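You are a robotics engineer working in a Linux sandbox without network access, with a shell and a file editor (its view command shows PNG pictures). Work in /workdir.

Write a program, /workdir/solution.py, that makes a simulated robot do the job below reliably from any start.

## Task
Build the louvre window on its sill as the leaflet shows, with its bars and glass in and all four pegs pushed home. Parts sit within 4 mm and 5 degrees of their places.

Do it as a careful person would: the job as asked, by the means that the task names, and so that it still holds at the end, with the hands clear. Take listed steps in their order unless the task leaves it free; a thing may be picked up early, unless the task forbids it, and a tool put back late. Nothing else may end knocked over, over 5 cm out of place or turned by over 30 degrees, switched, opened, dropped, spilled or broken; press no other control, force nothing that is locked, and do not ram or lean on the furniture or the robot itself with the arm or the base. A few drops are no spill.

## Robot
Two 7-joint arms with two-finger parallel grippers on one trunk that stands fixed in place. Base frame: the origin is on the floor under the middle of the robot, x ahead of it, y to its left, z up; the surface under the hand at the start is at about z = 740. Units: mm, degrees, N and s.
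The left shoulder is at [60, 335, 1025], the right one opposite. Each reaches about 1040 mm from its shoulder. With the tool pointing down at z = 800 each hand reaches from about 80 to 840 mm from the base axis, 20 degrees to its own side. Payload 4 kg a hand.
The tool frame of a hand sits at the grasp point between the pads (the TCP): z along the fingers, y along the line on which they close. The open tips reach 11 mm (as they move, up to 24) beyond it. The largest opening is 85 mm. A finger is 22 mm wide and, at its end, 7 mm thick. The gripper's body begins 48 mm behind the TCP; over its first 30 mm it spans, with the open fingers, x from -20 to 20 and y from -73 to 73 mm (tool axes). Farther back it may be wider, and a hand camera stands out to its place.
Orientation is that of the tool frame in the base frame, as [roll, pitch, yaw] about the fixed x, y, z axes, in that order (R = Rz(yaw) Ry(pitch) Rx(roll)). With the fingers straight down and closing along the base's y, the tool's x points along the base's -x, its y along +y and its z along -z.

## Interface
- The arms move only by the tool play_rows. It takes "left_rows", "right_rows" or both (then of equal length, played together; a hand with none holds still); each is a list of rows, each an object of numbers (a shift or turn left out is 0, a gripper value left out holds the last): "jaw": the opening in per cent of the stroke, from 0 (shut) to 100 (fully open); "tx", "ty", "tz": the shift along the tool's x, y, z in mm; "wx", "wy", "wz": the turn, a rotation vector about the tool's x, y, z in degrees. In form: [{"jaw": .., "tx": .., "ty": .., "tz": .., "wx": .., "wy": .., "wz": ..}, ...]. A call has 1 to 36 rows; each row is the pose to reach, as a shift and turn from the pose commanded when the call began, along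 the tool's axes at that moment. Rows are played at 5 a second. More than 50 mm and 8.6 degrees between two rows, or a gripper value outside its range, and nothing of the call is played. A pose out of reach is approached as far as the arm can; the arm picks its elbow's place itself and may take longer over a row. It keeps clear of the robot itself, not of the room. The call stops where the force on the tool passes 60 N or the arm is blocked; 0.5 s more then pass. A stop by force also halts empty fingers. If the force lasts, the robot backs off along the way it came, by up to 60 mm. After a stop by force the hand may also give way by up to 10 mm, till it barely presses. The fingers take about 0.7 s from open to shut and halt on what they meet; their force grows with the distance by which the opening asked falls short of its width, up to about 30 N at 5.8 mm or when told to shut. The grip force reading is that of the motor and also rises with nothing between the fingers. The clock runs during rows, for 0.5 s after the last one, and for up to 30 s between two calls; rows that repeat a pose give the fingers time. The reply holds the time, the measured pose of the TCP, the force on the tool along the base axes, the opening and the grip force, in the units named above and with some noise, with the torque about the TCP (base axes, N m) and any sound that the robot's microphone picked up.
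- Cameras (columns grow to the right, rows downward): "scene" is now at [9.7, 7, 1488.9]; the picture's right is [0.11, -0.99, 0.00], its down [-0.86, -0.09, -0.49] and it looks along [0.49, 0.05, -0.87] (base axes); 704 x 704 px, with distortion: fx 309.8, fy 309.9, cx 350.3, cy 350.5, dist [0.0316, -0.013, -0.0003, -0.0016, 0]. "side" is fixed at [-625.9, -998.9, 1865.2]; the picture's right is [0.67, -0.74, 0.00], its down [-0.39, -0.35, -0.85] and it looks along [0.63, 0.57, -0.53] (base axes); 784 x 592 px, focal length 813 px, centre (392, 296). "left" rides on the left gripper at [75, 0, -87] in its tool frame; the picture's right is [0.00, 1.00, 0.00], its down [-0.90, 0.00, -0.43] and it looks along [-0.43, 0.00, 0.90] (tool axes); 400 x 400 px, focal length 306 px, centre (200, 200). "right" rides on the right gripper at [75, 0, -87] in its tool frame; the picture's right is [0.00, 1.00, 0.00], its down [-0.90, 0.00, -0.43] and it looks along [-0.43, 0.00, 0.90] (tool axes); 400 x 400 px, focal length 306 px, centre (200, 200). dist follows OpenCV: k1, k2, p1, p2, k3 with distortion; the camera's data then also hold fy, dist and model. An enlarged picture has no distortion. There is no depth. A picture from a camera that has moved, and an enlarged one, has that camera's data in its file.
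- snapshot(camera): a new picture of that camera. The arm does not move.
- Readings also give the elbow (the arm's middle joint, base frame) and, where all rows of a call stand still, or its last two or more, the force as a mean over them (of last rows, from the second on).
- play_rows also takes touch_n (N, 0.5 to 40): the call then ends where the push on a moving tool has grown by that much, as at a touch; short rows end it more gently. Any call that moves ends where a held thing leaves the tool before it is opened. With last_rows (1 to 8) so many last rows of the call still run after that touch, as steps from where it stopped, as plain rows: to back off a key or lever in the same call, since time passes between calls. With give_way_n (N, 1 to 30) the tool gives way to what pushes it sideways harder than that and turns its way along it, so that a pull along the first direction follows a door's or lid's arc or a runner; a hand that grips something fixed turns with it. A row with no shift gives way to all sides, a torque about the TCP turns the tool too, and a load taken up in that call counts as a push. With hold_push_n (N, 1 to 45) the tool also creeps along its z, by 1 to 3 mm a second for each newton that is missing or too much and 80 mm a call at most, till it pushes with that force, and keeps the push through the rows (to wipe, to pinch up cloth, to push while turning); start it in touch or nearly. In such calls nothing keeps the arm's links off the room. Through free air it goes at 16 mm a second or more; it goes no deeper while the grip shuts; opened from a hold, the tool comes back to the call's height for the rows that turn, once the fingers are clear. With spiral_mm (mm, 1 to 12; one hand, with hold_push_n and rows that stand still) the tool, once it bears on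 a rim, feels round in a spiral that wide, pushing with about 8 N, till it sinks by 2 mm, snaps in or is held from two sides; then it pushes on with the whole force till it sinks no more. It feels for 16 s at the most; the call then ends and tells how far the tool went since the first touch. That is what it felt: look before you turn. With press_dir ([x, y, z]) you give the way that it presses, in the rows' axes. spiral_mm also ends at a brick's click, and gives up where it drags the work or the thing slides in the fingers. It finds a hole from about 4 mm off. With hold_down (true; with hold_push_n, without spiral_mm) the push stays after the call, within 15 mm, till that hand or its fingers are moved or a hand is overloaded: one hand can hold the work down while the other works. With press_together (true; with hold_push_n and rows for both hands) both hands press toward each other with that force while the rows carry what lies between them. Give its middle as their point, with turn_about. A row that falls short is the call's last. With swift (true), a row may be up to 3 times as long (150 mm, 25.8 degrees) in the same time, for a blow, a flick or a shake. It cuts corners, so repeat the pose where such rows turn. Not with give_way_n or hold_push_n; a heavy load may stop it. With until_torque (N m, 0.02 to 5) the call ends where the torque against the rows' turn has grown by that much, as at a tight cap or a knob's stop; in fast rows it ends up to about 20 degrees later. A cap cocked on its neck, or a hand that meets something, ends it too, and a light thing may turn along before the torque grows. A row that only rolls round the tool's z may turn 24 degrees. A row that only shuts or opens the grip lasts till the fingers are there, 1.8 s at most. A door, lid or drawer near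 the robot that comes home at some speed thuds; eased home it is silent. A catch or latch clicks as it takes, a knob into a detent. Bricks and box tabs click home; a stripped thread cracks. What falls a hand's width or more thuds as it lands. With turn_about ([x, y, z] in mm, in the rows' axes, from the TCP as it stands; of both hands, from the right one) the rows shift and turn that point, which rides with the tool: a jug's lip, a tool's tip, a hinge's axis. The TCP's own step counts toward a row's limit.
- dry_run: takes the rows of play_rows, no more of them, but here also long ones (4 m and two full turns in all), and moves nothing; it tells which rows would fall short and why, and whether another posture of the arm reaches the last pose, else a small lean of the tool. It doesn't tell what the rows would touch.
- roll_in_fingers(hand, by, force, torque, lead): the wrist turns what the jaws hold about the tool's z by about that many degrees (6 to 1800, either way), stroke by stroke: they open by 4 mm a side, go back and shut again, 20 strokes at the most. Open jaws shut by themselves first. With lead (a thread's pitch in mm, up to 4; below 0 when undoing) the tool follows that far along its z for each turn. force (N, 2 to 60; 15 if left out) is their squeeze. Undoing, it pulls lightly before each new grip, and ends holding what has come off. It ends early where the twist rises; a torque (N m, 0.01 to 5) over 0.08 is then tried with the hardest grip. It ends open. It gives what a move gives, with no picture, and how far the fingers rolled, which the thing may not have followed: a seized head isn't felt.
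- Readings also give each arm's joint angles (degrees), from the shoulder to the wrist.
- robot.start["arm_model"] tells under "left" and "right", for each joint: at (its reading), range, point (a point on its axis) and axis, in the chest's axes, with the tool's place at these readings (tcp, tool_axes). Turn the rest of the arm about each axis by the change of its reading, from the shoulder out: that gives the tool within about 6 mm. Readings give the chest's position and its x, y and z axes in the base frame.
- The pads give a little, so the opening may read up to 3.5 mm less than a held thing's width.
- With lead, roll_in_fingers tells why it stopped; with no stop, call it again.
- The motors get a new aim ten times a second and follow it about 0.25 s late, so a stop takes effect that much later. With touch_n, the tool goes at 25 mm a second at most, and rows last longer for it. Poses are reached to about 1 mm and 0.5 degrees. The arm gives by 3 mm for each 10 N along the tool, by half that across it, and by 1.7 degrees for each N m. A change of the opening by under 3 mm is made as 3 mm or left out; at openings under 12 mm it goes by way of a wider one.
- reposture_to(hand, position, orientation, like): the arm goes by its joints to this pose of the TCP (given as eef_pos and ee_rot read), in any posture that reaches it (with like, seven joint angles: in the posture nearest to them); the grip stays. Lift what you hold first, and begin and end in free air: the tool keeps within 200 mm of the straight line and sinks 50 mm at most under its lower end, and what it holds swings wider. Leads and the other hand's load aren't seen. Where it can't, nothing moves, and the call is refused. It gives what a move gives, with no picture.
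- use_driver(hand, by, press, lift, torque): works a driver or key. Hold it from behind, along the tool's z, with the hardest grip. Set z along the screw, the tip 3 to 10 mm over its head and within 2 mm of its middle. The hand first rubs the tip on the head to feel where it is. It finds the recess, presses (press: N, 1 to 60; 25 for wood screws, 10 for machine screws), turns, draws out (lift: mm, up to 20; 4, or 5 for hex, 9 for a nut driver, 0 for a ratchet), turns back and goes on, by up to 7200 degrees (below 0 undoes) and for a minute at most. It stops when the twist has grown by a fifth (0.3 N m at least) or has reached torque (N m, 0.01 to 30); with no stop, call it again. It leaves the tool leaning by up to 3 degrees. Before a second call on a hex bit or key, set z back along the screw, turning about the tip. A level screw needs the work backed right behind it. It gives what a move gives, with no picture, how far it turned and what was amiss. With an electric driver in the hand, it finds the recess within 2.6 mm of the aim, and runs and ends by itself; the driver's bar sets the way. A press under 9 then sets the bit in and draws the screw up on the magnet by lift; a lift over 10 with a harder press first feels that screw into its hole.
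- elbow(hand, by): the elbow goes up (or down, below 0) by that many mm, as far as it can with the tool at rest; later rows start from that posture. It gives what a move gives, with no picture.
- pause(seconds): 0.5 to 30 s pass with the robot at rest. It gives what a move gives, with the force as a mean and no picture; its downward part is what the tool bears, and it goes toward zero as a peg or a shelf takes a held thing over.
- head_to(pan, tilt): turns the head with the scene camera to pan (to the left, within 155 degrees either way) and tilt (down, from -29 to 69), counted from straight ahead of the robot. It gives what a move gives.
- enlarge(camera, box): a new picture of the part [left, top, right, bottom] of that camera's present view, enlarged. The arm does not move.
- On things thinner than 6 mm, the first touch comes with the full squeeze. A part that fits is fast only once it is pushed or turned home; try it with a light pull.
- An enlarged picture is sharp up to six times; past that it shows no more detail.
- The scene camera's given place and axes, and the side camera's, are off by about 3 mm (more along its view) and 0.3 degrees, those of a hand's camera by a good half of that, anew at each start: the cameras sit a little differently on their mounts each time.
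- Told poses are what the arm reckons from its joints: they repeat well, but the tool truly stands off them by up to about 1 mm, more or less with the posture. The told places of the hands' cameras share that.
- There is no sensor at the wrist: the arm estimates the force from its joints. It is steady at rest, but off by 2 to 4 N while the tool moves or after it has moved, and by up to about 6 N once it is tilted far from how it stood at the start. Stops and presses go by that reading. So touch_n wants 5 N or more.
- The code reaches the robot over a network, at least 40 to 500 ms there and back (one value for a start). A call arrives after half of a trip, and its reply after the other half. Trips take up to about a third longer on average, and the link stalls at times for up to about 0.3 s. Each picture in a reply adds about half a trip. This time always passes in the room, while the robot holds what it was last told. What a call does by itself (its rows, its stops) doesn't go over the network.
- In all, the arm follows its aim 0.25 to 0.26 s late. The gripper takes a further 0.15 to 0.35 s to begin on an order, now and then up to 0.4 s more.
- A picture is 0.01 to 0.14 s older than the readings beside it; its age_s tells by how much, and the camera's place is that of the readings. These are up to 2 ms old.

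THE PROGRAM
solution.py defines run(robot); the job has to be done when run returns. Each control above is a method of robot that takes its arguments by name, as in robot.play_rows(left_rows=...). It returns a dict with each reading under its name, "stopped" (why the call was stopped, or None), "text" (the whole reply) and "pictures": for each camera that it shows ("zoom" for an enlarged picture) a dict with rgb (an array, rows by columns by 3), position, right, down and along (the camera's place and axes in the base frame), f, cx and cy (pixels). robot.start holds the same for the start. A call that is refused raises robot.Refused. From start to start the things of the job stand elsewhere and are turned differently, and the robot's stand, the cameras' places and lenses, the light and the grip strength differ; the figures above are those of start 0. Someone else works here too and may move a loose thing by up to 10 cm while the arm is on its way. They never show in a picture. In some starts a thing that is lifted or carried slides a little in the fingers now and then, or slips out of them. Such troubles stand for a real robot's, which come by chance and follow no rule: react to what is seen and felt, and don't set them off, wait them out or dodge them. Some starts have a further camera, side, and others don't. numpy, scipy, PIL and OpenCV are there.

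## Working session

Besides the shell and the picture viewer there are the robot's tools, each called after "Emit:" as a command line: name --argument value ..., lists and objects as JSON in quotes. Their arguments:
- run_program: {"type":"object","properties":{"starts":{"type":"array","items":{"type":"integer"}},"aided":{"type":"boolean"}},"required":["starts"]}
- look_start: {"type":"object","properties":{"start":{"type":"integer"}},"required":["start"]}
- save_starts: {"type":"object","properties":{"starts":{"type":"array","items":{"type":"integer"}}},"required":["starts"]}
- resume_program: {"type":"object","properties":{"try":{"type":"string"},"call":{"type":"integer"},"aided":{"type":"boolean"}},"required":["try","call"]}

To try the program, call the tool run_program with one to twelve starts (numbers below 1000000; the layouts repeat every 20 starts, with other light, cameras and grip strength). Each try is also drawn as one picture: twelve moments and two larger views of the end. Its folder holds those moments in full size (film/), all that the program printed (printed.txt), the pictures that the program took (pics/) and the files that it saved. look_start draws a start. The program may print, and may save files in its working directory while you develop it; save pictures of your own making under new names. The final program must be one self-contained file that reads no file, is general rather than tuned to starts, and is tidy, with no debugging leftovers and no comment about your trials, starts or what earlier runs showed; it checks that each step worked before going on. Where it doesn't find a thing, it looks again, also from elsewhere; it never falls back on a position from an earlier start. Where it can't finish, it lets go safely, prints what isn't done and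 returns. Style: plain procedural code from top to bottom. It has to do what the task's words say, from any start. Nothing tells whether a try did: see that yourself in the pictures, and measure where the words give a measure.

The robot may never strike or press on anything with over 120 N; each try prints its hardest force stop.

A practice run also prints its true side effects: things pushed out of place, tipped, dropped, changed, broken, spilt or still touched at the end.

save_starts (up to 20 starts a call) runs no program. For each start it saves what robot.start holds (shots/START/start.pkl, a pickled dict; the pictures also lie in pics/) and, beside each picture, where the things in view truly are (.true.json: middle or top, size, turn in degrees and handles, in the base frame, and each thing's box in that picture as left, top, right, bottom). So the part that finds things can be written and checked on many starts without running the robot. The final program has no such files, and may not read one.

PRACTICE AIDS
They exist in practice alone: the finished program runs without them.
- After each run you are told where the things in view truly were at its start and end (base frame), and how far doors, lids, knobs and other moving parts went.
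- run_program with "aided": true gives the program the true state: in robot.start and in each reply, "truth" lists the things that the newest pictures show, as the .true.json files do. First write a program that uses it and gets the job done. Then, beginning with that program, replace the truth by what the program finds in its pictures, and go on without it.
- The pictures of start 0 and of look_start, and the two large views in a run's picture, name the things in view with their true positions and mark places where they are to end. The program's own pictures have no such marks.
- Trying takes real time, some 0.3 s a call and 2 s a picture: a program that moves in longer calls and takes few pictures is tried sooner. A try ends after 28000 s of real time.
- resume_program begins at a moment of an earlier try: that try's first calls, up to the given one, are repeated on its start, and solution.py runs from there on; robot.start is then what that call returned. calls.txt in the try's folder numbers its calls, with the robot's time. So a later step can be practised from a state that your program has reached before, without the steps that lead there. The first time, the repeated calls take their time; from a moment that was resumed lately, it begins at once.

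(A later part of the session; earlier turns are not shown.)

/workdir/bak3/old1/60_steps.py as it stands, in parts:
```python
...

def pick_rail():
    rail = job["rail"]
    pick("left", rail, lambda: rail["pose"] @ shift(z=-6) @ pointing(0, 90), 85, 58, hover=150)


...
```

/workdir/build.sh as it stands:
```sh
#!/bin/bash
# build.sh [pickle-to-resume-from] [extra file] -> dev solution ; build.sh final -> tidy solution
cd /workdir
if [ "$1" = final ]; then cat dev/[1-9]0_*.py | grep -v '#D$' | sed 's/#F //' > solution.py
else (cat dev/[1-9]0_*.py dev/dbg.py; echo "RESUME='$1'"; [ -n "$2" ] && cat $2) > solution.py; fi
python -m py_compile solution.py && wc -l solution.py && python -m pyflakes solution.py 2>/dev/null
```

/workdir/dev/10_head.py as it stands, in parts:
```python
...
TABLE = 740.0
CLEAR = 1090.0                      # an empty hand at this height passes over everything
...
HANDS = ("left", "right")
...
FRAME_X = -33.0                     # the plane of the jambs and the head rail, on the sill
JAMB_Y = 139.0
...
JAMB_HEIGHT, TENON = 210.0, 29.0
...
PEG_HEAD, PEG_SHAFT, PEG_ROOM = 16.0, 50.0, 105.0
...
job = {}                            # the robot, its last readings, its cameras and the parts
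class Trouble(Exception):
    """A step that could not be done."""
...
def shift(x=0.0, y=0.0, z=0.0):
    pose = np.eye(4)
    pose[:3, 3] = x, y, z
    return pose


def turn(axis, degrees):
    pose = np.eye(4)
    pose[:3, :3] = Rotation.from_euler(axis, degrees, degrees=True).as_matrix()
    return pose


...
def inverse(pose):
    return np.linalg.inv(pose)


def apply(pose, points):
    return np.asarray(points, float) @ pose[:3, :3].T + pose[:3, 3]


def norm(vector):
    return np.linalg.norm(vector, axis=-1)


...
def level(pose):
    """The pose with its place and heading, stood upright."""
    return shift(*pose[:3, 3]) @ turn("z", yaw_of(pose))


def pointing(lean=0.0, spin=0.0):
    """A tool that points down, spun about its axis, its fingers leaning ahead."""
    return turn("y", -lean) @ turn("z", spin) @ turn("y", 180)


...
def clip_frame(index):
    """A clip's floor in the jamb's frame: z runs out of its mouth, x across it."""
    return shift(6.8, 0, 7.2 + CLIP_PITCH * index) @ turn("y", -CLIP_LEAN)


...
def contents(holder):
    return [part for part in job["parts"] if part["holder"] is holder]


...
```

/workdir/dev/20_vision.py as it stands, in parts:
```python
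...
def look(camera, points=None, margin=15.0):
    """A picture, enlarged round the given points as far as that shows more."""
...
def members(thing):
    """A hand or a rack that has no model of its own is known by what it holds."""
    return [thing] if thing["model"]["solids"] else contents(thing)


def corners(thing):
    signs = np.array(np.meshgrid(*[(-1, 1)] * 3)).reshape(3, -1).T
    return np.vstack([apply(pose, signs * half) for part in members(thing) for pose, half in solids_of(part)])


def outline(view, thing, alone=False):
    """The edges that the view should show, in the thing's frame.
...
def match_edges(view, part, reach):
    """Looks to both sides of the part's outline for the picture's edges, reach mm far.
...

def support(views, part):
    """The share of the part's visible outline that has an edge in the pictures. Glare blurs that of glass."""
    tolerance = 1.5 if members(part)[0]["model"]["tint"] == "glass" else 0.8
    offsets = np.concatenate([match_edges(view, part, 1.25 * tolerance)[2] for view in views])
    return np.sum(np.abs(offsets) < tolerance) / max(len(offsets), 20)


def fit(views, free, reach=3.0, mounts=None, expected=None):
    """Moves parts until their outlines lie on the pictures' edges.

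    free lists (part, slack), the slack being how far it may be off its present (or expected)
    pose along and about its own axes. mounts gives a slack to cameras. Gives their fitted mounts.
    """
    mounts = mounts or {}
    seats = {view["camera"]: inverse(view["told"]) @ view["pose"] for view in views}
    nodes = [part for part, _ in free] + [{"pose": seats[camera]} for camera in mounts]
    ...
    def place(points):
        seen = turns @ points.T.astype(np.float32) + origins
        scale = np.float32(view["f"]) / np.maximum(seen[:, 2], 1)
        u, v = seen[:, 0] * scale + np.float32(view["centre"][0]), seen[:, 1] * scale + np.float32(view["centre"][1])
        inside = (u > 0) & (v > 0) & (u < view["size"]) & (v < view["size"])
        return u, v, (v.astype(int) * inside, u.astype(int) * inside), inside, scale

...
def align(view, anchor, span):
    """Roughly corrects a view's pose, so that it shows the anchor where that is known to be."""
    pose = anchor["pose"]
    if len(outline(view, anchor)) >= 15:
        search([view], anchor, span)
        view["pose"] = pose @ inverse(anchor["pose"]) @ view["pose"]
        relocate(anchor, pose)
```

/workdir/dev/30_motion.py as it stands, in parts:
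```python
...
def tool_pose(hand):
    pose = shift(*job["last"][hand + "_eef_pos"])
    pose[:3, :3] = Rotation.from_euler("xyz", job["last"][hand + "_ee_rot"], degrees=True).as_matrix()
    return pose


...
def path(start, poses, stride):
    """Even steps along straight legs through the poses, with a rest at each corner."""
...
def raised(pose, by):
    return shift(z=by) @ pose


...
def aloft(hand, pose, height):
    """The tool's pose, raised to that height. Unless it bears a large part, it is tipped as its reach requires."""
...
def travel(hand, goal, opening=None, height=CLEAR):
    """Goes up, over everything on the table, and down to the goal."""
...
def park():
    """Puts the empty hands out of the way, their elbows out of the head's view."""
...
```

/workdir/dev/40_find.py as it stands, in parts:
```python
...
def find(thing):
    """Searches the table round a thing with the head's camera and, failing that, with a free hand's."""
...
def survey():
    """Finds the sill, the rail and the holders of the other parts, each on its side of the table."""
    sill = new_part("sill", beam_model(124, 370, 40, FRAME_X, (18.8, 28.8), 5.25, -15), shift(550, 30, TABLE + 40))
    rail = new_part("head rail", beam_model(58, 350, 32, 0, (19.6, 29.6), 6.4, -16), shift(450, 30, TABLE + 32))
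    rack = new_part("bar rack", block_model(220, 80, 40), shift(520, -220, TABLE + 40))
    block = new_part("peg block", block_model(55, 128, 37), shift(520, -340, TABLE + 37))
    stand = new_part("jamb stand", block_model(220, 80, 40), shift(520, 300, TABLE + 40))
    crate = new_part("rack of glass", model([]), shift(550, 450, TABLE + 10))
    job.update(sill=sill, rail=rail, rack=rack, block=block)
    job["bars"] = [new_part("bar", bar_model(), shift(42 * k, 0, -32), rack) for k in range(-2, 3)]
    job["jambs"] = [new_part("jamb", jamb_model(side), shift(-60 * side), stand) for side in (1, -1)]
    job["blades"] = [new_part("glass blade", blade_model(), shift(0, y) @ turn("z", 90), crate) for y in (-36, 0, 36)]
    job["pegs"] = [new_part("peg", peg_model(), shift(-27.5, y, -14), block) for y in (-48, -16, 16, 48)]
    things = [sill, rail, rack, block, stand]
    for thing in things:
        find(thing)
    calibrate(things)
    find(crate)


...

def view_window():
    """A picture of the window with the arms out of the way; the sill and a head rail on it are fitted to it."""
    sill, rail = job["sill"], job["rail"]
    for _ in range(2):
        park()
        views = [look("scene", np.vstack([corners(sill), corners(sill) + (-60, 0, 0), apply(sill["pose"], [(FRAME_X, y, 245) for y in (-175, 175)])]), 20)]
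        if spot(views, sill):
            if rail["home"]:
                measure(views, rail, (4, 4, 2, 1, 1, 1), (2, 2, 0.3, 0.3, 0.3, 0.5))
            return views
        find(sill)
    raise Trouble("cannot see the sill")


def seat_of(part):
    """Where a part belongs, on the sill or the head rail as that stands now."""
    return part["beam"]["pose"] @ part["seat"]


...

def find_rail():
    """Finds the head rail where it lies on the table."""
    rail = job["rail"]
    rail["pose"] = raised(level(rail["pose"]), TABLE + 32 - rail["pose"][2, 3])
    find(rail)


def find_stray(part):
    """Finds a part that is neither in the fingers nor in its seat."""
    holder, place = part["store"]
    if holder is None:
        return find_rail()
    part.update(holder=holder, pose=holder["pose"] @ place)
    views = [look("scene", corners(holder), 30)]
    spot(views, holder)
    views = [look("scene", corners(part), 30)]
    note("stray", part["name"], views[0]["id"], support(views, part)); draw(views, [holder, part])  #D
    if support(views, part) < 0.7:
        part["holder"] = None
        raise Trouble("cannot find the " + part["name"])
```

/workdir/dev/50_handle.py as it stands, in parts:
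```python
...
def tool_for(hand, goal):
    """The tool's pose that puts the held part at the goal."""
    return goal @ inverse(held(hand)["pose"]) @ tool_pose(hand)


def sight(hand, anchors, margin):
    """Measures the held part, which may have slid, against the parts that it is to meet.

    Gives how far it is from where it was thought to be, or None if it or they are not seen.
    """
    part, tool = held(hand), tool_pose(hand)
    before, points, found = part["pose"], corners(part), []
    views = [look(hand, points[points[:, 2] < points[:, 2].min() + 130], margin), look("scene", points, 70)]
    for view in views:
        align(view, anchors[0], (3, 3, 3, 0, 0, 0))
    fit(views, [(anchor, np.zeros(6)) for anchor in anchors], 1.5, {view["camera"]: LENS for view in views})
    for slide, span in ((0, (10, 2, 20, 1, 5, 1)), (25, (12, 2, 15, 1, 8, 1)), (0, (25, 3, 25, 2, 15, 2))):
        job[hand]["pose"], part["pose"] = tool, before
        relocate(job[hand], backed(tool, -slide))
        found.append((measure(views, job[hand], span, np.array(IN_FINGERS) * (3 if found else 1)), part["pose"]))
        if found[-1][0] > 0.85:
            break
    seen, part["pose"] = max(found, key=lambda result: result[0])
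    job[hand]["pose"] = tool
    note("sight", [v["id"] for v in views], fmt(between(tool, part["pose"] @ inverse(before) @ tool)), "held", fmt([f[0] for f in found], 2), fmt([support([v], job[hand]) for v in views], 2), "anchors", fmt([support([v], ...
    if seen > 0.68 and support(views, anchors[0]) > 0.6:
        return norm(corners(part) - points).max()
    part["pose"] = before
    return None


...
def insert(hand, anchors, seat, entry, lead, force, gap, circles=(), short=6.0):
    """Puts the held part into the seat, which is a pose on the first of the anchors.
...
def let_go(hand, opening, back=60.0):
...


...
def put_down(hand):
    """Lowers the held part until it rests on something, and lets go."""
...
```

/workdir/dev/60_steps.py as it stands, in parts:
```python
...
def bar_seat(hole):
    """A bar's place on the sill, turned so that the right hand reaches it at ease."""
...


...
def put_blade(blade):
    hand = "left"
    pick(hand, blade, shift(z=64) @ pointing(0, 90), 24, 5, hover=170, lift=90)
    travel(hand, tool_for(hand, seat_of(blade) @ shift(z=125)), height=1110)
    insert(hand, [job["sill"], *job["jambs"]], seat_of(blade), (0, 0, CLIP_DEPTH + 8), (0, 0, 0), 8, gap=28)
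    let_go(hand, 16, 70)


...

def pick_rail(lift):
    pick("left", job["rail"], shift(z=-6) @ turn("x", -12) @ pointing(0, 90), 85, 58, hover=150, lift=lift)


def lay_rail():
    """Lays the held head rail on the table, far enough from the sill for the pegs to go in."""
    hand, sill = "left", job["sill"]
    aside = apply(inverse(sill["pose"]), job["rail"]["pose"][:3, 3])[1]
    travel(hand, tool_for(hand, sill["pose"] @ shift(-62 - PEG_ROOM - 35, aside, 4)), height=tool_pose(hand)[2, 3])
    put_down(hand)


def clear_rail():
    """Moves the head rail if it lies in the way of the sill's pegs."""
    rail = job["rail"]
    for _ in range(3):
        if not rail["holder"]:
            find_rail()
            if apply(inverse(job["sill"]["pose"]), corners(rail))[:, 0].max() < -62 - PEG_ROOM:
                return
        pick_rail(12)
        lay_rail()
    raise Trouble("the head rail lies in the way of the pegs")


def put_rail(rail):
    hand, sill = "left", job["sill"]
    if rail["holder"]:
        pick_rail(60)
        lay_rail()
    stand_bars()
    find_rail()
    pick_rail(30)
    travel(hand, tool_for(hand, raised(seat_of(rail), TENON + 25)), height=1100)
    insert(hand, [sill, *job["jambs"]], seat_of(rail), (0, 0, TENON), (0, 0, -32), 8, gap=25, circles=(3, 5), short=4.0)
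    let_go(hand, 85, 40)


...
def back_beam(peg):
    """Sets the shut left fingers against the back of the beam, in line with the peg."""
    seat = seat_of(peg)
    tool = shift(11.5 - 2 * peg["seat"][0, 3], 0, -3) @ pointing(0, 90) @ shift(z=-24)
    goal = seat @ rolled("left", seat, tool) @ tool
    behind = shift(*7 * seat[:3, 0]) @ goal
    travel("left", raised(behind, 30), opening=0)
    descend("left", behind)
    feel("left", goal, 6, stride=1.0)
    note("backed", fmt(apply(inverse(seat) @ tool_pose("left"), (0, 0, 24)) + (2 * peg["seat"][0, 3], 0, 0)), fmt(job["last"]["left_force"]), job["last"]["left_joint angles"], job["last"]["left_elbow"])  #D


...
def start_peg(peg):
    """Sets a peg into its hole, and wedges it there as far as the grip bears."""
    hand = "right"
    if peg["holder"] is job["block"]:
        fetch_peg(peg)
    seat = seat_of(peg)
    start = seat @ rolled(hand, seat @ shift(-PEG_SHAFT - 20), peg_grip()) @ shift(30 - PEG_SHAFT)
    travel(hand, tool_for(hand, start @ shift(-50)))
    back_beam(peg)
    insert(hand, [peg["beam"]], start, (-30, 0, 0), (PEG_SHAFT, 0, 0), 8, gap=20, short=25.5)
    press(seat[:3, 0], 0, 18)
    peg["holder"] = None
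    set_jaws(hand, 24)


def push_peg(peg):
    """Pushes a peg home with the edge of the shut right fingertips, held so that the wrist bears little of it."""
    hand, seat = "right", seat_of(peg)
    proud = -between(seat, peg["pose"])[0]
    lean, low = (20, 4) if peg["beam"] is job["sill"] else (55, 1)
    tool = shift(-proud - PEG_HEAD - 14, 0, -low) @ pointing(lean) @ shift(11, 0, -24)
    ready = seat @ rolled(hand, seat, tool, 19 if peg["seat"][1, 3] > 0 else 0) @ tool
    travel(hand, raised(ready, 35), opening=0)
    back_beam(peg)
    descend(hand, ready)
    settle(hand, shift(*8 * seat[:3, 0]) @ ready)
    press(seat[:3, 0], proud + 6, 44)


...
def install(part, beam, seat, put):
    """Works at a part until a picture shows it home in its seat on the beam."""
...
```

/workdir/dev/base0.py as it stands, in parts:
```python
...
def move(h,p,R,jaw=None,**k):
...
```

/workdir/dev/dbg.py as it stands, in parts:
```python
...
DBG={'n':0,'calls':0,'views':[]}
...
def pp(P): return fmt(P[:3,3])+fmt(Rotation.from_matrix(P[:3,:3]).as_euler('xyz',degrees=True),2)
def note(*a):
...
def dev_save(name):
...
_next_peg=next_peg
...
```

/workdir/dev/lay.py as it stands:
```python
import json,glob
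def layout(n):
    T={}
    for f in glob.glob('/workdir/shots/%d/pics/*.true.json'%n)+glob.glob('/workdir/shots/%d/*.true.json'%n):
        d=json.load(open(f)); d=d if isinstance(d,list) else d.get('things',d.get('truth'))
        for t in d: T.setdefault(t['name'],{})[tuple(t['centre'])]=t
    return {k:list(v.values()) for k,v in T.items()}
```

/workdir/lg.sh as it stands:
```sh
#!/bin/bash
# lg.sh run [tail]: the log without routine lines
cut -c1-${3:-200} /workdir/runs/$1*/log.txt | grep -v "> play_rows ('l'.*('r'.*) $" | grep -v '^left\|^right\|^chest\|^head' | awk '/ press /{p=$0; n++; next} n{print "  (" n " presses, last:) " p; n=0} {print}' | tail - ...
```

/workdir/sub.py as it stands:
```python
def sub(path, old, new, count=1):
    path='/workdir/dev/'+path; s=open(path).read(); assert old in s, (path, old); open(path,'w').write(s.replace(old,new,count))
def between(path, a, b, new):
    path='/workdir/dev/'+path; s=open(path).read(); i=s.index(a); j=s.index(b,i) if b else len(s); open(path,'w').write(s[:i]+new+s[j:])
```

```bash
cd /workdir; python - <<'E'
import sys; sys.path.insert(0,'/workdir')
from sub import *
between('20_vision.py','def support(views, part):','def fit(','''def support(views, *parts):
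    """The share of the parts' visible outline that has an edge in the pictures. Glare blurs that of glass."""
    tolerance = 1.5 if members(parts[0])[0]["model"]["tint"] == "glass" else 0.8
    offsets = np.concatenate([match_edges(view, part, 1.25 * tolerance)[2] for view in views for part in parts])
    return np.sum(np.abs(offsets) < tolerance) / max(len(offsets), 20)


''')
sub('40_find.py','job.update(sill=sill, rail=rail, rack=rack, block=block)','job.update(sill=sill, rail=rail, rack=rack, block=block, stand=stand)')
between('40_find.py','def find_rail():','def find_stray','''def find_rail():
    """Finds the head rail where it lies, on the table or on the stand of the jambs."""
    rail = job["rail"]
    height = rail["pose"][2, 3] - TABLE
    rail["pose"] = raised(level(rail["pose"]), (72 if abs(height - 72) < 10 else 32) - height)
    find(rail)


''')
sub('50_handle.py','def sight(hand','''def approach(hand, goal, opening=None, height=CLEAR):
    """Travels to a goal at the window. Before the hand comes down, it makes sure that the sill has stayed in its place."""
    sill = job["sill"]
    move(hand, *[aloft(hand, pose, height) for pose in (tool_pose(hand), goal)], opening=opening)
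    view = look("scene", window_corners(), 20)
    align(view, sill, (2, 2, 0, 0, 0, 0))
    note("approach", view["id"], "%.2f" % support([view], sill, *job["bars"]), len(outline(view, sill)))  #D
    if support([view], sill, *job["bars"]) < 0.55:
        raise Trouble("the sill is not where it was")
    move(hand, goal)


def sight(hand''')
sub('40_find.py','def view_window():','''def window_corners():
    """The corners of the room that the window and its pegs take up."""
    return apply(job["sill"]["pose"], [(x, y, z) for x, z in ((62, 0), (-122, -40), (FRAME_X, 245)) for y in (-185, 185)])


def view_window():''')
sub('40_find.py','np.vstack([corners(sill), corners(sill) + (-60, 0, 0), apply(sill["pose"], [(FRAME_X, y, 245) for y in (-175, 175)])]), 20)]','window_corners(), 20)]')
sub('60_steps.py','    travel(hand, tool_for(hand, seat_of(blade) @ shift(z=125)), height=1110)','    approach(hand, tool_for(hand, seat_of(blade) @ shift(z=125)), height=1110)')
between('60_steps.py','def lay_rail():','def clear_rail','''def set_rail_aside():
    """Lays the head rail on the empty stand of the jambs."""
    find(job["stand"])
    pick_rail()
    travel("left", tool_for("left", job["stand"]["pose"] @ shift(z=32 + 20) @ turn("z", -90)), height=1100)
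    put_down("left")


''')
sub('60_steps.py','''        pick_rail(12)
        lay_rail()
''','''        set_rail_aside()
''')
sub('60_steps.py','''        pick_rail(60)
        lay_rail()
''','''        set_rail_aside()
''')
sub('60_steps.py','    pick_rail(30)\n','    pick_rail()\n')
sub('60_steps.py','def pick_rail(lift):','def pick_rail():')
sub('60_steps.py','hover=150, lift=lift)','hover=150, lift=45)')
sub('60_steps.py','    travel("left", raised(behind, 30), opening=0)','    approach("left", raised(behind, 30), opening=0)')
sub('60_steps.py','    travel(hand, tool_for(hand, start @ shift(-50)))','    approach(hand, tool_for(hand, start @ shift(-50)))')
sub('60_steps.py','    travel(hand, raised(ready, 35), opening=0)','    approach(hand, raised(ready, 35), opening=0)')
E
./build.sh; python - <<'E'
import sys; sys.path.insert(0,'/workdir/dev')
from lay import *
for n in range(20):
    L=layout(n); s=L['window sill'][0]; r=L['head rail'][0]
    j=[L[k][0]['centre'][:2] for k in('left jamb','right jamb')]
    g=L['glass blade']
    print(n, s['centre'][:2], s['yaw'], r['centre'][:2], r['yaw'], 'gap',s['centre'][0]-r['centre'][0]-91, j, g[len(g)//2]['centre'][:2], g[0]['yaw'])
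E
```

```text
1385 solution.py
0 [533.0, 62.0] -93.0 [393.0, 63.0] -90.0 gap 49.0 [[460.0, 317.0], [581.0, 319.0]] [589.0, 476.0] 15.0
1 [602.0, 60.0] -92.0 [443.0, 63.0] -79.0 gap 68.0 [[464.0, 300.0], [583.0, 319.0]] [479.0, 463.0] -14.0
2 [553.0, 41.0] -85.0 [384.0, 75.0] -99.0 gap 78.0 [[520.0, 292.0], [636.0, 327.0]] [633.0, 479.0] 13.0
3 [591.0, 38.0] -87.0 [372.0, 63.0] -87.0 gap 128.0 [[511.0, 289.0], [627.0, 320.0]] [558.0, 488.0] -1.0
4 [567.0, 55.0] -82.0 [405.0, 76.0] -95.0 gap 71.0 [[469.0, 319.0], [589.0, 330.0]] [537.0, 447.0] 3.0
5 [527.0, 60.0] -91.0 [373.0, 46.0] -90.0 gap 63.0 [[446.0, 320.0], [566.0, 337.0]] [563.0, 460.0] -5.0
6 [592.0, 39.0] -92.0 [371.0, 36.0] -91.0 gap 130.0 [[459.0, 322.0], [580.0, 328.0]] [531.0, 491.0] 22.0
7 [584.0, 49.0] -91.0 [366.0, 47.0] -92.0 gap 127.0 [[468.0, 301.0], [586.0, 327.0]] [636.0, 470.0] 21.0
8 [574.0, 56.0] -80.0 [388.0, 100.0] -97.0 gap 95.0 [[534.0, 307.0], [654.0, 320.0]] [535.0, 447.0] 8.0
9 [564.0, 63.0] -89.0 [409.0, 57.0] -102.0 gap 64.0 [[393.0, 304.0], [512.0, 324.0]] [521.0, 437.0] 4.0
10 [595.0, 43.0] -108.0 [403.0, 60.0] -84.0 gap 101.0 [[401.0, 302.0], [522.0, 311.0]] [570.0, 422.0] 1.0
11 [598.0, 46.0] -95.0 [391.0, 46.0] -98.0 gap 116.0 [[476.0, 288.0], [595.0, 309.0]] [554.0, 480.0] 1.0
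12 [541.0, 48.0] -90.0 [381.0, 44.0] -88.0 gap 69.0 [[442.0, 290.0], [562.0, 298.0]] [515.0, 488.0] -21.0
13 [594.0, 41.0] -91.0 [383.0, 66.0] -82.0 gap 120.0 [[491.0, 295.0], [611.0, 307.0]] [477.0, 448.0] -20.0
14 [549.0, 54.0] -90.0 [389.0, 41.0] -94.0 gap 69.0 [[462.0, 301.0], [582.0, 315.0]] [575.0, 454.0] 7.0
15 [559.0, 60.0] -98.0 [396.0, 74.0] -82.0 gap 72.0 [[445.0, 321.0], [566.0, 321.0]] [569.0, 463.0] -3.0
16 [561.0, 52.0] -80.0 [414.0, 41.0] -89.0 gap 56.0 [[384.0, 300.0], [501.0, 330.0]] [615.0, 473.0] 12.0
17 [602.0, 67.0] -87.0 [378.0, 39.0] -90.0 gap 133.0 [[460.0, 319.0], [580.0, 329.0]] [563.0, 480.0] 13.0
18 [545.0, 67.0] -91.0 [412.0, 39.0] -93.0 gap 42.0 [[457.0, 321.0], [577.0, 338.0]] [521.0, 461.0] -10.0
19 [577.0, 61.0] -97.0 [380.0, 26.0] -86.0 gap 106.0 [[440.0, 304.0], [560.0, 315.0]] [618.0, 436.0] -5.0
```

```bash
cd /workdir; python - <<'E'
import sys; sys.path.insert(0,'/workdir')
from sub import *
sub('60_steps.py','job["stand"]["pose"] @ shift(z=32 + 20) @ turn("z", -90)','shift(*apply(job["stand"]["pose"], (0, 0, 32 + 20))) @ turn("z", -90)')
E
./build.sh
```

```text
1385 solution.py
```

Emit:
run_program --starts '[57,58,59,70]'

```text
start 57: the program ran to its end; ended at 78 s after 53 calls; force stops 0; side effects: none; picture: runs/038_start57/film.png
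truly, at the start (base frame, mm): window sill middle [602.0, 67.0, 760.0], turned -87.0 degrees; left jamb middle [460.0, 319.0, 885.0], turned -92.0 degrees; right jamb middle [580.0, 329.0, 885.0], turned -92.0 degrees; burglar bar middle [374.0, -202.0, 875.0], turned -94.0 degrees; burglar bar middle [417.0, -199.0, 875.0], turned -94.0 degrees; burglar bar middle [458.0, -207.0, 875.0], turned -94.0 degrees; burglar bar middle [501.0, -205.0, 875.0], turned -94.0 degrees; burglar bar middle [541.0, -213.0, 875.0], turned -94.0 degrees; glass blade middle [555.0, 516.0, 788.0], turned 13.0 degrees; glass blade middle [563.0, 480.0, 788.0], turned 13.0 degrees; glass blade middle [571.0, 445.0, 788.0], turned 13.0 degrees; head rail middle [378.0, 39.0, 756.0], turned -90.0 degrees; frame peg middle [434.0, -321.0, 763.0], turned -60.0 degrees; frame peg middle [450.0, -349.0, 763.0], turned -60.0 degrees; frame peg middle [466.0, -377.0, 763.0], turned -60.0 degrees; frame peg middle [482.0, -405.0, 763.0], turned -60.0 degrees
truly, at the end (base frame, mm): window sill middle [602.0, 67.0, 760.0], turned -87.0 degrees; left jamb middle [460.0, 319.0, 885.0], turned -92.0 degrees; right jamb middle [580.0, 329.0, 885.0], turned -92.0 degrees; burglar bar middle [379.0, -198.0, 875.0], turned -93.0 degrees; burglar bar middle [417.0, -199.0, 875.0], turned -94.0 degrees; burglar bar middle [457.0, -207.0, 875.0], turned -94.0 degrees; burglar bar middle [501.0, -205.0, 875.0], turned -94.0 degrees; burglar bar middle [541.0, -213.0, 875.0], turned -94.0 degrees; glass blade middle [555.0, 516.0, 788.0], turned 13.0 degrees; glass blade middle [563.0, 480.0, 788.0], turned 13.0 degrees; glass blade middle [571.0, 445.0, 788.0], turned 13.0 degrees; head rail middle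 [378.0, 39.0, 756.0], turned -90.0 degrees; frame peg middle [434.0, -321.0, 763.0], turned -60.0 degrees; frame peg middle [450.0, -349.0, 763.0], turned -60.0 degrees; frame peg middle [466.0, -377.0, 763.0], turned -60.0 degrees; frame peg middle [482.0, -405.0, 763.0], turned -60.0 degrees
Looking again, as the bar slipped out of the fingers.
Stopping, as cannot find the bar.
Not in place: head rail, bar, bar, bar, bar, bar, jamb, jamb, glass blade, glass blade, glass blade, peg, peg, peg, peg.

start 58: the program ran to its end; ended at 413 s after 222 calls; force stops 0; side effects: none; picture: runs/038_start58/film.png
truly, at the start (base frame, mm): window sill middle [545.0, 67.0, 760.0], turned -91.0 degrees; left jamb middle [457.0, 321.0, 885.0], turned -88.0 degrees; right jamb middle [577.0, 338.0, 885.0], turned -88.0 degrees; burglar bar middle [504.0, -224.0, 875.0], turned -81.0 degrees; burglar bar middle [545.0, -212.0, 875.0], turned -81.0 degrees; burglar bar middle [587.0, -211.0, 875.0], turned -81.0 degrees; burglar bar middle [628.0, -199.0, 875.0], turned -81.0 degrees; burglar bar middle [669.0, -198.0, 875.0], turned -81.0 degrees; glass blade middle [528.0, 497.0, 788.0], turned -10.0 degrees; glass blade middle [521.0, 461.0, 788.0], turned -10.0 degrees; glass blade middle [515.0, 426.0, 788.0], turned -10.0 degrees; head rail middle [412.0, 39.0, 756.0], turned -93.0 degrees; frame peg middle [564.0, -327.0, 763.0], turned -108.0 degrees; frame peg middle [554.0, -358.0, 763.0], turned -108.0 degrees; frame peg middle [544.0, -388.0, 763.0], turned -108.0 degrees; frame peg middle [534.0, -419.0, 763.0], turned -108.0 degrees
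truly, at the end (base frame, mm): window sill middle [545.0, 67.0, 760.0], turned -91.0 degrees; left jamb middle [514.0, 200.0, 885.0], turned -92.0 degrees; right jamb middle [508.0, -65.0, 885.0], turned -91.0 degrees; burglar bar middle [531.0, 156.0, 877.0], turned -78.0 degrees; burglar bar middle [535.0, 114.0, 877.0], turned -79.0 degrees; burglar bar middle [532.0, 67.0, 877.0], turned -81.0 degrees; burglar bar middle [528.0, 23.0, 877.0], turned -82.0 degrees; burglar bar middle [527.0, -22.0, 877.0], turned -83.0 degrees; glass blade middle [528.0, 497.0, 788.0], turned -10.0 degrees; glass blade middle [521.0, 461.0, 788.0], turned -10.0 degrees; glass blade middle [515.0, 426.0, 788.0], turned -10.0 degrees; head rail middle [517.0, 330.0, 796.0], turned 180.0 degrees; frame peg middle [564.0, -327.0, 763.0], turned -108.0 degrees; frame peg middle [554.0, -358.0, 763.0], turned -108.0 degrees; frame peg middle [544.0, -388.0, 763.0], turned -108.0 degrees; frame peg middle [534.0, -419.0, 763.0], turned -108.0 degrees
Looking again, as the head rail lies in the way of the pegs.
Stopping, as cannot find the peg.
Not in place: head rail, glass blade, glass blade, glass blade, peg, peg, peg, peg.

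start 59: the program ran to its end; ended at 367 s after 212 calls; force stops 0; side effects: none; picture: runs/038_start59/film.png
truly, at the start (base frame, mm): window sill middle [577.0, 61.0, 760.0], turned -97.0 degrees; left jamb middle [440.0, 304.0, 885.0], turned -91.0 degrees; right jamb middle [560.0, 315.0, 885.0], turned -91.0 degrees; burglar bar middle [443.0, -218.0, 875.0], turned -88.0 degrees; burglar bar middle [486.0, -211.0, 875.0], turned -88.0 degrees; burglar bar middle [527.0, -214.0, 875.0], turned -88.0 degrees; burglar bar middle [569.0, -208.0, 875.0], turned -88.0 degrees; burglar bar middle [611.0, -211.0, 875.0], turned -88.0 degrees; glass blade middle [620.0, 473.0, 788.0], turned -5.0 degrees; glass blade middle [617.0, 437.0, 788.0], turned -5.0 degrees; glass blade middle [614.0, 401.0, 788.0], turned -5.0 degrees; head rail middle [380.0, 26.0, 756.0], turned -86.0 degrees; frame peg middle [393.0, -314.0, 763.0], turned -72.0 degrees; frame peg middle [403.0, -345.0, 763.0], turned -72.0 degrees; frame peg middle [413.0, -375.0, 763.0], turned -72.0 degrees; frame peg middle [423.0, -406.0, 763.0], turned -72.0 degrees
truly, at the end (base frame, mm): window sill middle [577.0, 61.0, 760.0], turned -97.0 degrees; left jamb middle [559.0, 196.0, 885.0], turned -97.0 degrees; right jamb middle [528.0, -67.0, 885.0], turned -97.0 degrees; burglar bar middle [572.0, 148.0, 877.0], turned -82.0 degrees; burglar bar middle [572.0, 106.0, 877.0], turned -83.0 degrees; burglar bar middle [564.0, 62.0, 877.0], turned -84.0 degrees; burglar bar middle [562.0, 19.0, 877.0], turned -85.0 degrees; burglar bar middle [551.0, -25.0, 877.0], turned -87.0 degrees; glass blade middle [620.0, 473.0, 788.0], turned -5.0 degrees; glass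 blade middle [617.0, 437.0, 788.0], turned -5.0 degrees; glass blade middle [614.0, 401.0, 788.0], turned -5.0 degrees; head rail middle [502.0, 320.0, 796.0], turned 176.0 degrees; frame peg middle [393.0, -314.0, 763.0], turned -72.0 degrees; frame peg middle [403.0, -345.0, 763.0], turned -72.0 degrees; frame peg middle [413.0, -375.0, 763.0], turned -72.0 degrees; frame peg middle [423.0, -406.0, 763.0], turned -72.0 degrees
Looking again, as the head rail slipped out of the fingers.
Stopping, as cannot find the peg.
Not in place: head rail, glass blade, glass blade, glass blade, peg, peg, peg, peg.

start 70: the program ran to its end; ended at 867 s after 549 calls; force stops 0; side effects: none; picture: runs/038_start70/film.png
truly, at the start (base frame, mm): window sill middle [595.0, 43.0, 760.0], turned -108.0 degrees; left jamb middle [401.0, 302.0, 885.0], turned -92.0 degrees; right jamb middle [522.0, 311.0, 885.0], turned -92.0 degrees; burglar bar middle [443.0, -225.0, 875.0], turned -90.0 degrees; burglar bar middle [486.0, -220.0, 875.0], turned -90.0 degrees; burglar bar middle [527.0, -225.0, 875.0], turned -90.0 degrees; burglar bar middle [570.0, -220.0, 875.0], turned -90.0 degrees; burglar bar middle [611.0, -225.0, 875.0], turned -90.0 degrees; glass blade middle [569.0, 458.0, 788.0], turned 1.0 degrees; glass blade middle [570.0, 422.0, 788.0], turned 1.0 degrees; glass blade middle [570.0, 386.0, 788.0], turned 1.0 degrees; head rail middle [403.0, 60.0, 756.0], turned -84.0 degrees; frame peg middle [453.0, -308.0, 763.0], turned -118.0 degrees; frame peg middle [438.0, -336.0, 763.0], turned -118.0 degrees; frame peg middle [423.0, -365.0, 763.0], turned -118.0 degrees; frame peg middle [408.0, -393.0, 763.0], turned -118.0 degrees
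truly, at the end (base frame, mm): window sill middle [595.0, 43.0, 760.0], turned -108.0 degrees; left jamb middle [602.0, 179.0, 885.0], turned -108.0 degrees; right jamb middle [522.0, -73.0, 885.0], turned -108.0 degrees; burglar bar middle [607.0, 132.0, 877.0], turned -89.0 degrees; burglar bar middle [595.0, 88.0, 877.0], turned -90.0 degrees; burglar bar middle [580.0, 45.0, 877.0], turned -90.0 degrees; burglar bar middle [572.0, 6.0, 877.0], turned -92.0 degrees; burglar bar middle [554.0, -38.0, 877.0], turned -93.0 degrees; glass blade middle [569.0, 460.0, 788.0], turned 1.0 degrees; glass blade middle [569.0, 424.0, 788.0], turned 1.0 degrees; glass blade middle [570.0, 388.0, 788.0], turned 1.0 degrees; head rail middle [465.0, 319.0, 796.0], turned 180.0 degrees; frame peg middle [453.0, -308.0, 763.0], turned -118.0 degrees; frame peg middle [438.0, -336.0, 763.0], turned -118.0 degrees; frame peg middle [423.0, -365.0, 763.0], turned -118.0 degrees; frame peg middle [408.0, -393.0, 763.0], turned -118.0 degrees
Looking again, as the head rail lies in the way of the pegs.
Looking again, as the head rail lies in the way of the pegs.
Looking again, as the head rail lies in the way of the pegs.
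Looking again, as the head rail lies in the way of the pegs.
Looking again, as the head rail lies in the way of the pegs.
Looking again, as the head rail lies in the way of the pegs.
Looking again, as the head rail lies in the way of the pegs.
Stopping, as the peg does not go home.
Not in place: head rail, glass blade, glass blade, glass blade, peg, peg, peg, peg.
```

```bash
cd /workdir; ./lg.sh 038_start57 14 200; sed -n 36,46p runs/038_start57/calls.txt; ./lg.sh 038_start59 34 200
```

```text
36 ==== SAVE bar1_0 call 36
38 spot bar rack [38] [457.9 -204.7 780.0][0.00 -0.00 -4.07] [-0.3 0.2 0.0 0.0 -0.0 -0.1] 0.96
40 grip bar [-0.1 0.0 -0.2 0.2 -0.1 -0.3] [-81.5, 3.6, -115.9, 124.0, 25.2, 42.7, 125.7]
42    > play_rows ('r', '[374.5 -198.5 1062.5]', '[0.8 -0.4 1.2]', 0.0) stopped in row 6 (right hand): the held thing left the tool
43 TROUBLE the bar slipped out of the fingers
43 time_s: 71.7
43 ==== SAVE trouble43 call 43
48 spot sill [48] [601.7 66.5 780.0][-0.00 -0.00 2.78] [-0.0 -0.1 0.0 -0.0 -0.0 0.0] 1.00
48 inspect bar 48 [0.0 -0.0 0.0 1.5 0.2 -0.0] [0.29]
49 spot bar rack [49] [458.1 -205.0 780.0][0.00 -0.00 -3.97] [0.3 -0.3 0.0 -0.0 -0.0 0.1] 0.98
50 stray bar 50 0.3492063492063492
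50 GAVE UP cannot find the bar
50 time_s: 75.5
50 ==== SAVE trouble50 call 50
36 57.9 s enlarge
37 62.4 s play_rows
38 62.5 s enlarge
39 63.9 s play_rows
40 66.8 s play_rows
41 68.5 s play_rows
42 70.3 s play_rows
43 71.7 s play_rows
44 71.8 s enlarge
45 72.1 s enlarge
46 72.4 s enlarge
158 spot sill [158] [577.1 60.3 780.0][-0.00 0.00 -6.74] [0.0 0.0 0.0 0.0 0.0 -0.0] 0.98
158 inspect jamb 158 [0.0 -0.6 -0.8 -0.1 0.2 -0.0] [0.95]
158 ==== SAVE peg1_0 call 158
159 spot head rail [159] [379.9 25.8 772.0][0.00 -0.00 3.64] [-0.2 -0.1 -0.0 0.0 -0.0 0.0] 1.00
160 spot head rail [160] [380.1 25.9 772.0][0.00 -0.00 3.61] [0.2 0.1 -0.0 0.0 0.0 -0.0] 1.00
161 spot jamb stand [161] [500.5 309.6 780.0][0.00 0.00 -1.29] [-0.1 -0.1 -0.0 -0.0 0.0 -0.1] 0.88
162 spot jamb stand [162] [500.7 309.6 780.0][0.00 0.00 -1.20] [0.2 -0.0 -0.0 -0.0 0.0 0.1] 1.00
164 spot head rail [164] [380.7 25.9 772.0][-0.00 -0.00 3.61] [0.6 -0.0 -0.0 -0.0 0.0 -0.0] 1.00
166 grip head rail [-0.0 -0.2 -0.7 -0.1 0.2 0.3] [16.0, 43.3, -30.1, 115.2, 32.8, 20.3, 18.9]
170    > play_rows ('l', '[500.2 309.6 813.0]', '[-0.2 -0.2 -4.1]', 58.0) stopped in row 8 (left hand): TOUCH
175 spot head rail [175] [500.9 309.3 812.0][-0.00 -0.00 -90.32] [0.5 1.1 -0.0 -0.0 -0.0 -0.5] 0.98
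176 spot head rail [176] [500.9 309.4 812.0][-0.00 -0.00 -90.32] [-0.0 -0.0 -0.0 -0.0 -0.0 0.0] 0.99
177 spot jamb stand [177] [504.3 314.0 780.0][0.00 0.00 -0.81] [3.5 4.5 -0.0 0.0 -0.0 0.4] 0.63
178 spot jamb stand [178] [500.8 310.0 780.0][0.00 0.00 -1.41] [-3.4 -4.0 -0.0 0.0 0.0 -0.6] 0.99
180 spot head rail [180] [501.0 309.0 812.0][-0.00 -0.00 -90.22] [0.3 0.1 -0.0 0.0 -0.0 0.1] 0.96
182 grip head rail [-0.1 -0.1 -0.2 -0.1 0.1 -0.0] [-30.7, 62.1, -64.3, 91.2, 50.8, 75.4, 135.5]
186    > play_rows ('l', '[500.8 310.5 803.4]', '[0.4 0.0 -2.7]', 58.0) stopped in row 10 (left hand): TOUCH
191 spot head rail [191] [501.6 309.9 812.0][-0.00 -0.00 -90.72] [0.2 0.9 -0.0 -0.0 -0.0 -0.5] 0.99
192 spot head rail [192] [501.6 310.0 812.0][-0.00 -0.00 -90.72] [-0.1 -0.0 -0.0 -0.0 -0.0 0.0] 1.00
193 spot jamb stand [193] [496.2 289.7 780.0][0.00 0.00 9.21] [-4.1 -20.4 -0.0 0.0 0.0 10.6] 0.91
194 spot jamb stand [194] [496.2 289.8 780.0][0.00 0.00 9.21] [-0.0 0.1 -0.0 0.0 0.0 -0.0] 0.96
196 spot head rail [196] [502.0 309.9 812.0][-0.00 -0.00 -90.66] [0.1 0.5 0.0 0.0 -0.0 0.1] 1.00
198 grip head rail [-0.5 -0.8 0.1 0.1 -0.1 0.3] [-30.8, 62.0, -64.2, 91.2, 50.9, 75.1, 136.4]
201    > play_rows ('l', '[501.8 310.3 959.3]', '[0.8 -0.1 -0.8]', 0.0) stopped in row 4 (left hand): the held thing left the tool
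202 TROUBLE the head rail slipped out of the fingers
202 time_s: 361.2
202 ==== SAVE trouble202 call 202
207 spot sill [207] [577.1 60.3 780.0][-0.00 0.00 -6.74] [-0.0 -0.0 0.0 0.0 0.0 0.0] 0.99
207 inspect peg 207 [1.0 -0.0 0.1 0.0 0.0 -0.0] [0.47 0.25 0.24 0.20 0.43 0.40 0.41]
208 spot peg block [208] [417.4 -355.6 777.0][-0.00 -0.00 17.98] [0.1 0.5 -0.0 0.0 -0.0 0.0] 0.98
209 stray peg 209 0.6666666666666666
209 GAVE UP cannot find the peg
209 time_s: 365.0
209 ==== SAVE trouble209 call 209
```

```bash
cd /workdir; python - <<'E'
import sys; sys.path.insert(0,'/workdir')
from sub import *
between('50_handle.py','def approach(hand','def sight(hand','''def check_sill():
    """Makes sure that the sill has stayed in its place."""
    sill = job["sill"]
    view = look("scene", window_corners(), 20)
    align(view, sill, (2, 2, 0, 0, 0, 0))
    note("check", view["id"], "%.2f" % support([view], sill, *job["bars"]), len(outline(view, sill)))  #D
    if support([view], sill, *job["bars"]) < 0.55:
        raise Trouble("the sill is not where it was")


def approach(hand, goal, opening=None, height=CLEAR):
    """Travels to a goal at the window, with a look at the sill before the hand comes down."""
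    move(hand, *[aloft(hand, pose, height) for pose in (tool_pose(hand), goal)], opening=opening)
    check_sill()
    move(hand, goal)


''')
sub('60_steps.py','''    approach(hand, tool_for(hand, start @ shift(-50)))
''','''    goal = tool_for(hand, start @ shift(-50))
    beside = tool_for(hand, seat @ shift(-70, -230 - peg["seat"][1, 3], 50))
    travel(hand, beside, height=max(tool_pose(hand)[2, 3], beside[2, 3]))
    check_sill()
    move(hand, raised(goal, 50 if peg["beam"] is job["sill"] else 0), goal)
''')
sub('60_steps.py','''            if apply(inverse(job["sill"]["pose"]), corners(rail))[:, 0].max() < -62 - PEG_ROOM:
''','''            x, y, _ = apply(inverse(job["sill"]["pose"]), corners(rail)).T
            if x.max() < -62 - PEG_ROOM or y.mean() > 220:
''')
E
cat >> dev/dbg.py <<'E'
# fault injection: part['fuse'] = number of moving rows after which the fingers open
_call=call
def call(control, **kw):
    if control=='play_rows':
        for hand in HANDS:
            rows=kw.get(hand+'_rows')
            for part in contents(job[hand]):
                if rows and part.get('fuse') is not None and len([k for k in kw if k.endswith('_rows')])==1:
                    k=part['fuse']
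                    if k>=len(rows): part['fuse']-=len(rows); continue
                    part['fuse']=None; jaw=float(min(100,(job[hand]['width']+14)/.85))
                    note('DROP',part['name'],'from',pp(part['pose']),'row',k,'of',len(rows))
                    rows=rows[:k]+[{**r,'jaw':jaw} for r in (rows+rows[-1:]*3)[k:k+3]]
                    job['robot'].play_rows(**{hand+'_rows':rows})
                    job['robot'].pause(seconds=1.5)
                    return _call('play_rows',**{hand+'_rows':[{'jaw':0.0}]*2})
    return _call(control, **kw)
E
cat > /tmp/hook2.py <<'E'

TABLE_VIEW=[(x,y,740) for x in(290,950) for y in(-620,730)]
def check_sill(): pass
def build():
    import json
    sill, rail = job["sill"], job["rail"]
    rng=np.random.default_rng(int(abs(sill['pose'][0,3])*1000))
    n=[0]
    def drop(part,beam,seat,put,lo,hi):
        part.update(beam=beam,seat=seat,fuse=int(rng.integers(lo,hi)))
        park(); ref=look('scene',TABLE_VIEW); t0=DBG['truth']
        try: put(part)
        except Trouble as t: note('T',t)
        at=part['pose']
        try:
            for h in HANDS:
                if contents(job[h]): let_go(h,job[h]['width']+15)
            park(); now=look('scene',TABLE_VIEW); t1=DBG['truth']
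            moved=[t for t in t1 if not any(u['name']==t['name'] and norm(np.subtract(u['centre'],t['centre']))<4 for u in t0)]
            note('FELL',part['name'],'at',pp(at),'->',[{k:v for k,v in t.items() if k not in('box','size')} for t in moved])
            mine=[t for t in moved if part['name'] in t['name']]
            if mine:
                c=np.array(mine[0]['centre']); hand,side=('left',1) if c[1]>0 else ('right',-1)
                r=60 if part['name']=='peg' else 190
                ids=[look('scene',c,r)['id']]
                for dx,dy in((-110,90),(-40,-70)):
                    g=shift(max(c[0]+dx,330),c[1]+dy*side,CLEAR)@pointing(0)
                    travel(hand,aloft(hand,g,CLEAR)); ids.append(look(hand,c,r)['id'])
                n[0]+=1; dev_save('drop%d'%n[0])
                with open('cases.txt','a') as f: print(json.dumps(dict(n=n[0],part=[i for i,p in enumerate(job['parts']) if p is part][0],name=part['name'],ref=ref['id'],now=now['id'],views=ids,truth=mine[0])),file=f)
        except Trouble as t: note('T2',t)
        part.update(holder=None,pose=shift(2000,0,0)); part.pop('seat')
    for i,(bar, hole) in enumerate(zip(job["bars"], (2, 1, 0, -1, -2))):
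        if i in(1,4): drop(bar,sill,bar_seat(hole),put_bar,5,18)
        else:
            try: install(bar, sill, bar_seat(hole), put_bar)
            except Trouble as t: note('T3',t)
    try: install(job['jambs'][0], sill, shift(FRAME_X, JAMB_Y), put_jamb)
    except Trouble as t: note('T3',t)
    drop(job['jambs'][1], sill, shift(FRAME_X, -JAMB_Y), put_jamb,5,35)
    fake={'pose':sill['pose']@shift(FRAME_X, 0, JAMB_HEIGHT + 32)}
    for y in (JAMB_Y, -JAMB_Y):
        drop(_next_peg(), sill, shift(-62, y, -15), start_peg,12,24 if y<0 else 32)
        drop(_next_peg(), fake, shift(-29, y, -16), start_peg,14,30 if y<0 else 36)
    for index, blade in enumerate(job["blades"]):
        drop(blade, sill, shift(FRAME_X) @ clip_frame(index), put_blade,(5,10,18)[index],(9,18,32)[index])
    def pr(rail):
        pick_rail(); travel('left', tool_for('left', raised(seat_of(rail), TENON + 25)), height=1100)
    drop(rail, sill, shift(FRAME_X, 0, JAMB_HEIGHT + 32), pr,6,16)
E
./build.sh "" /tmp/hook2.py
```

```text
1461 solution.py
```

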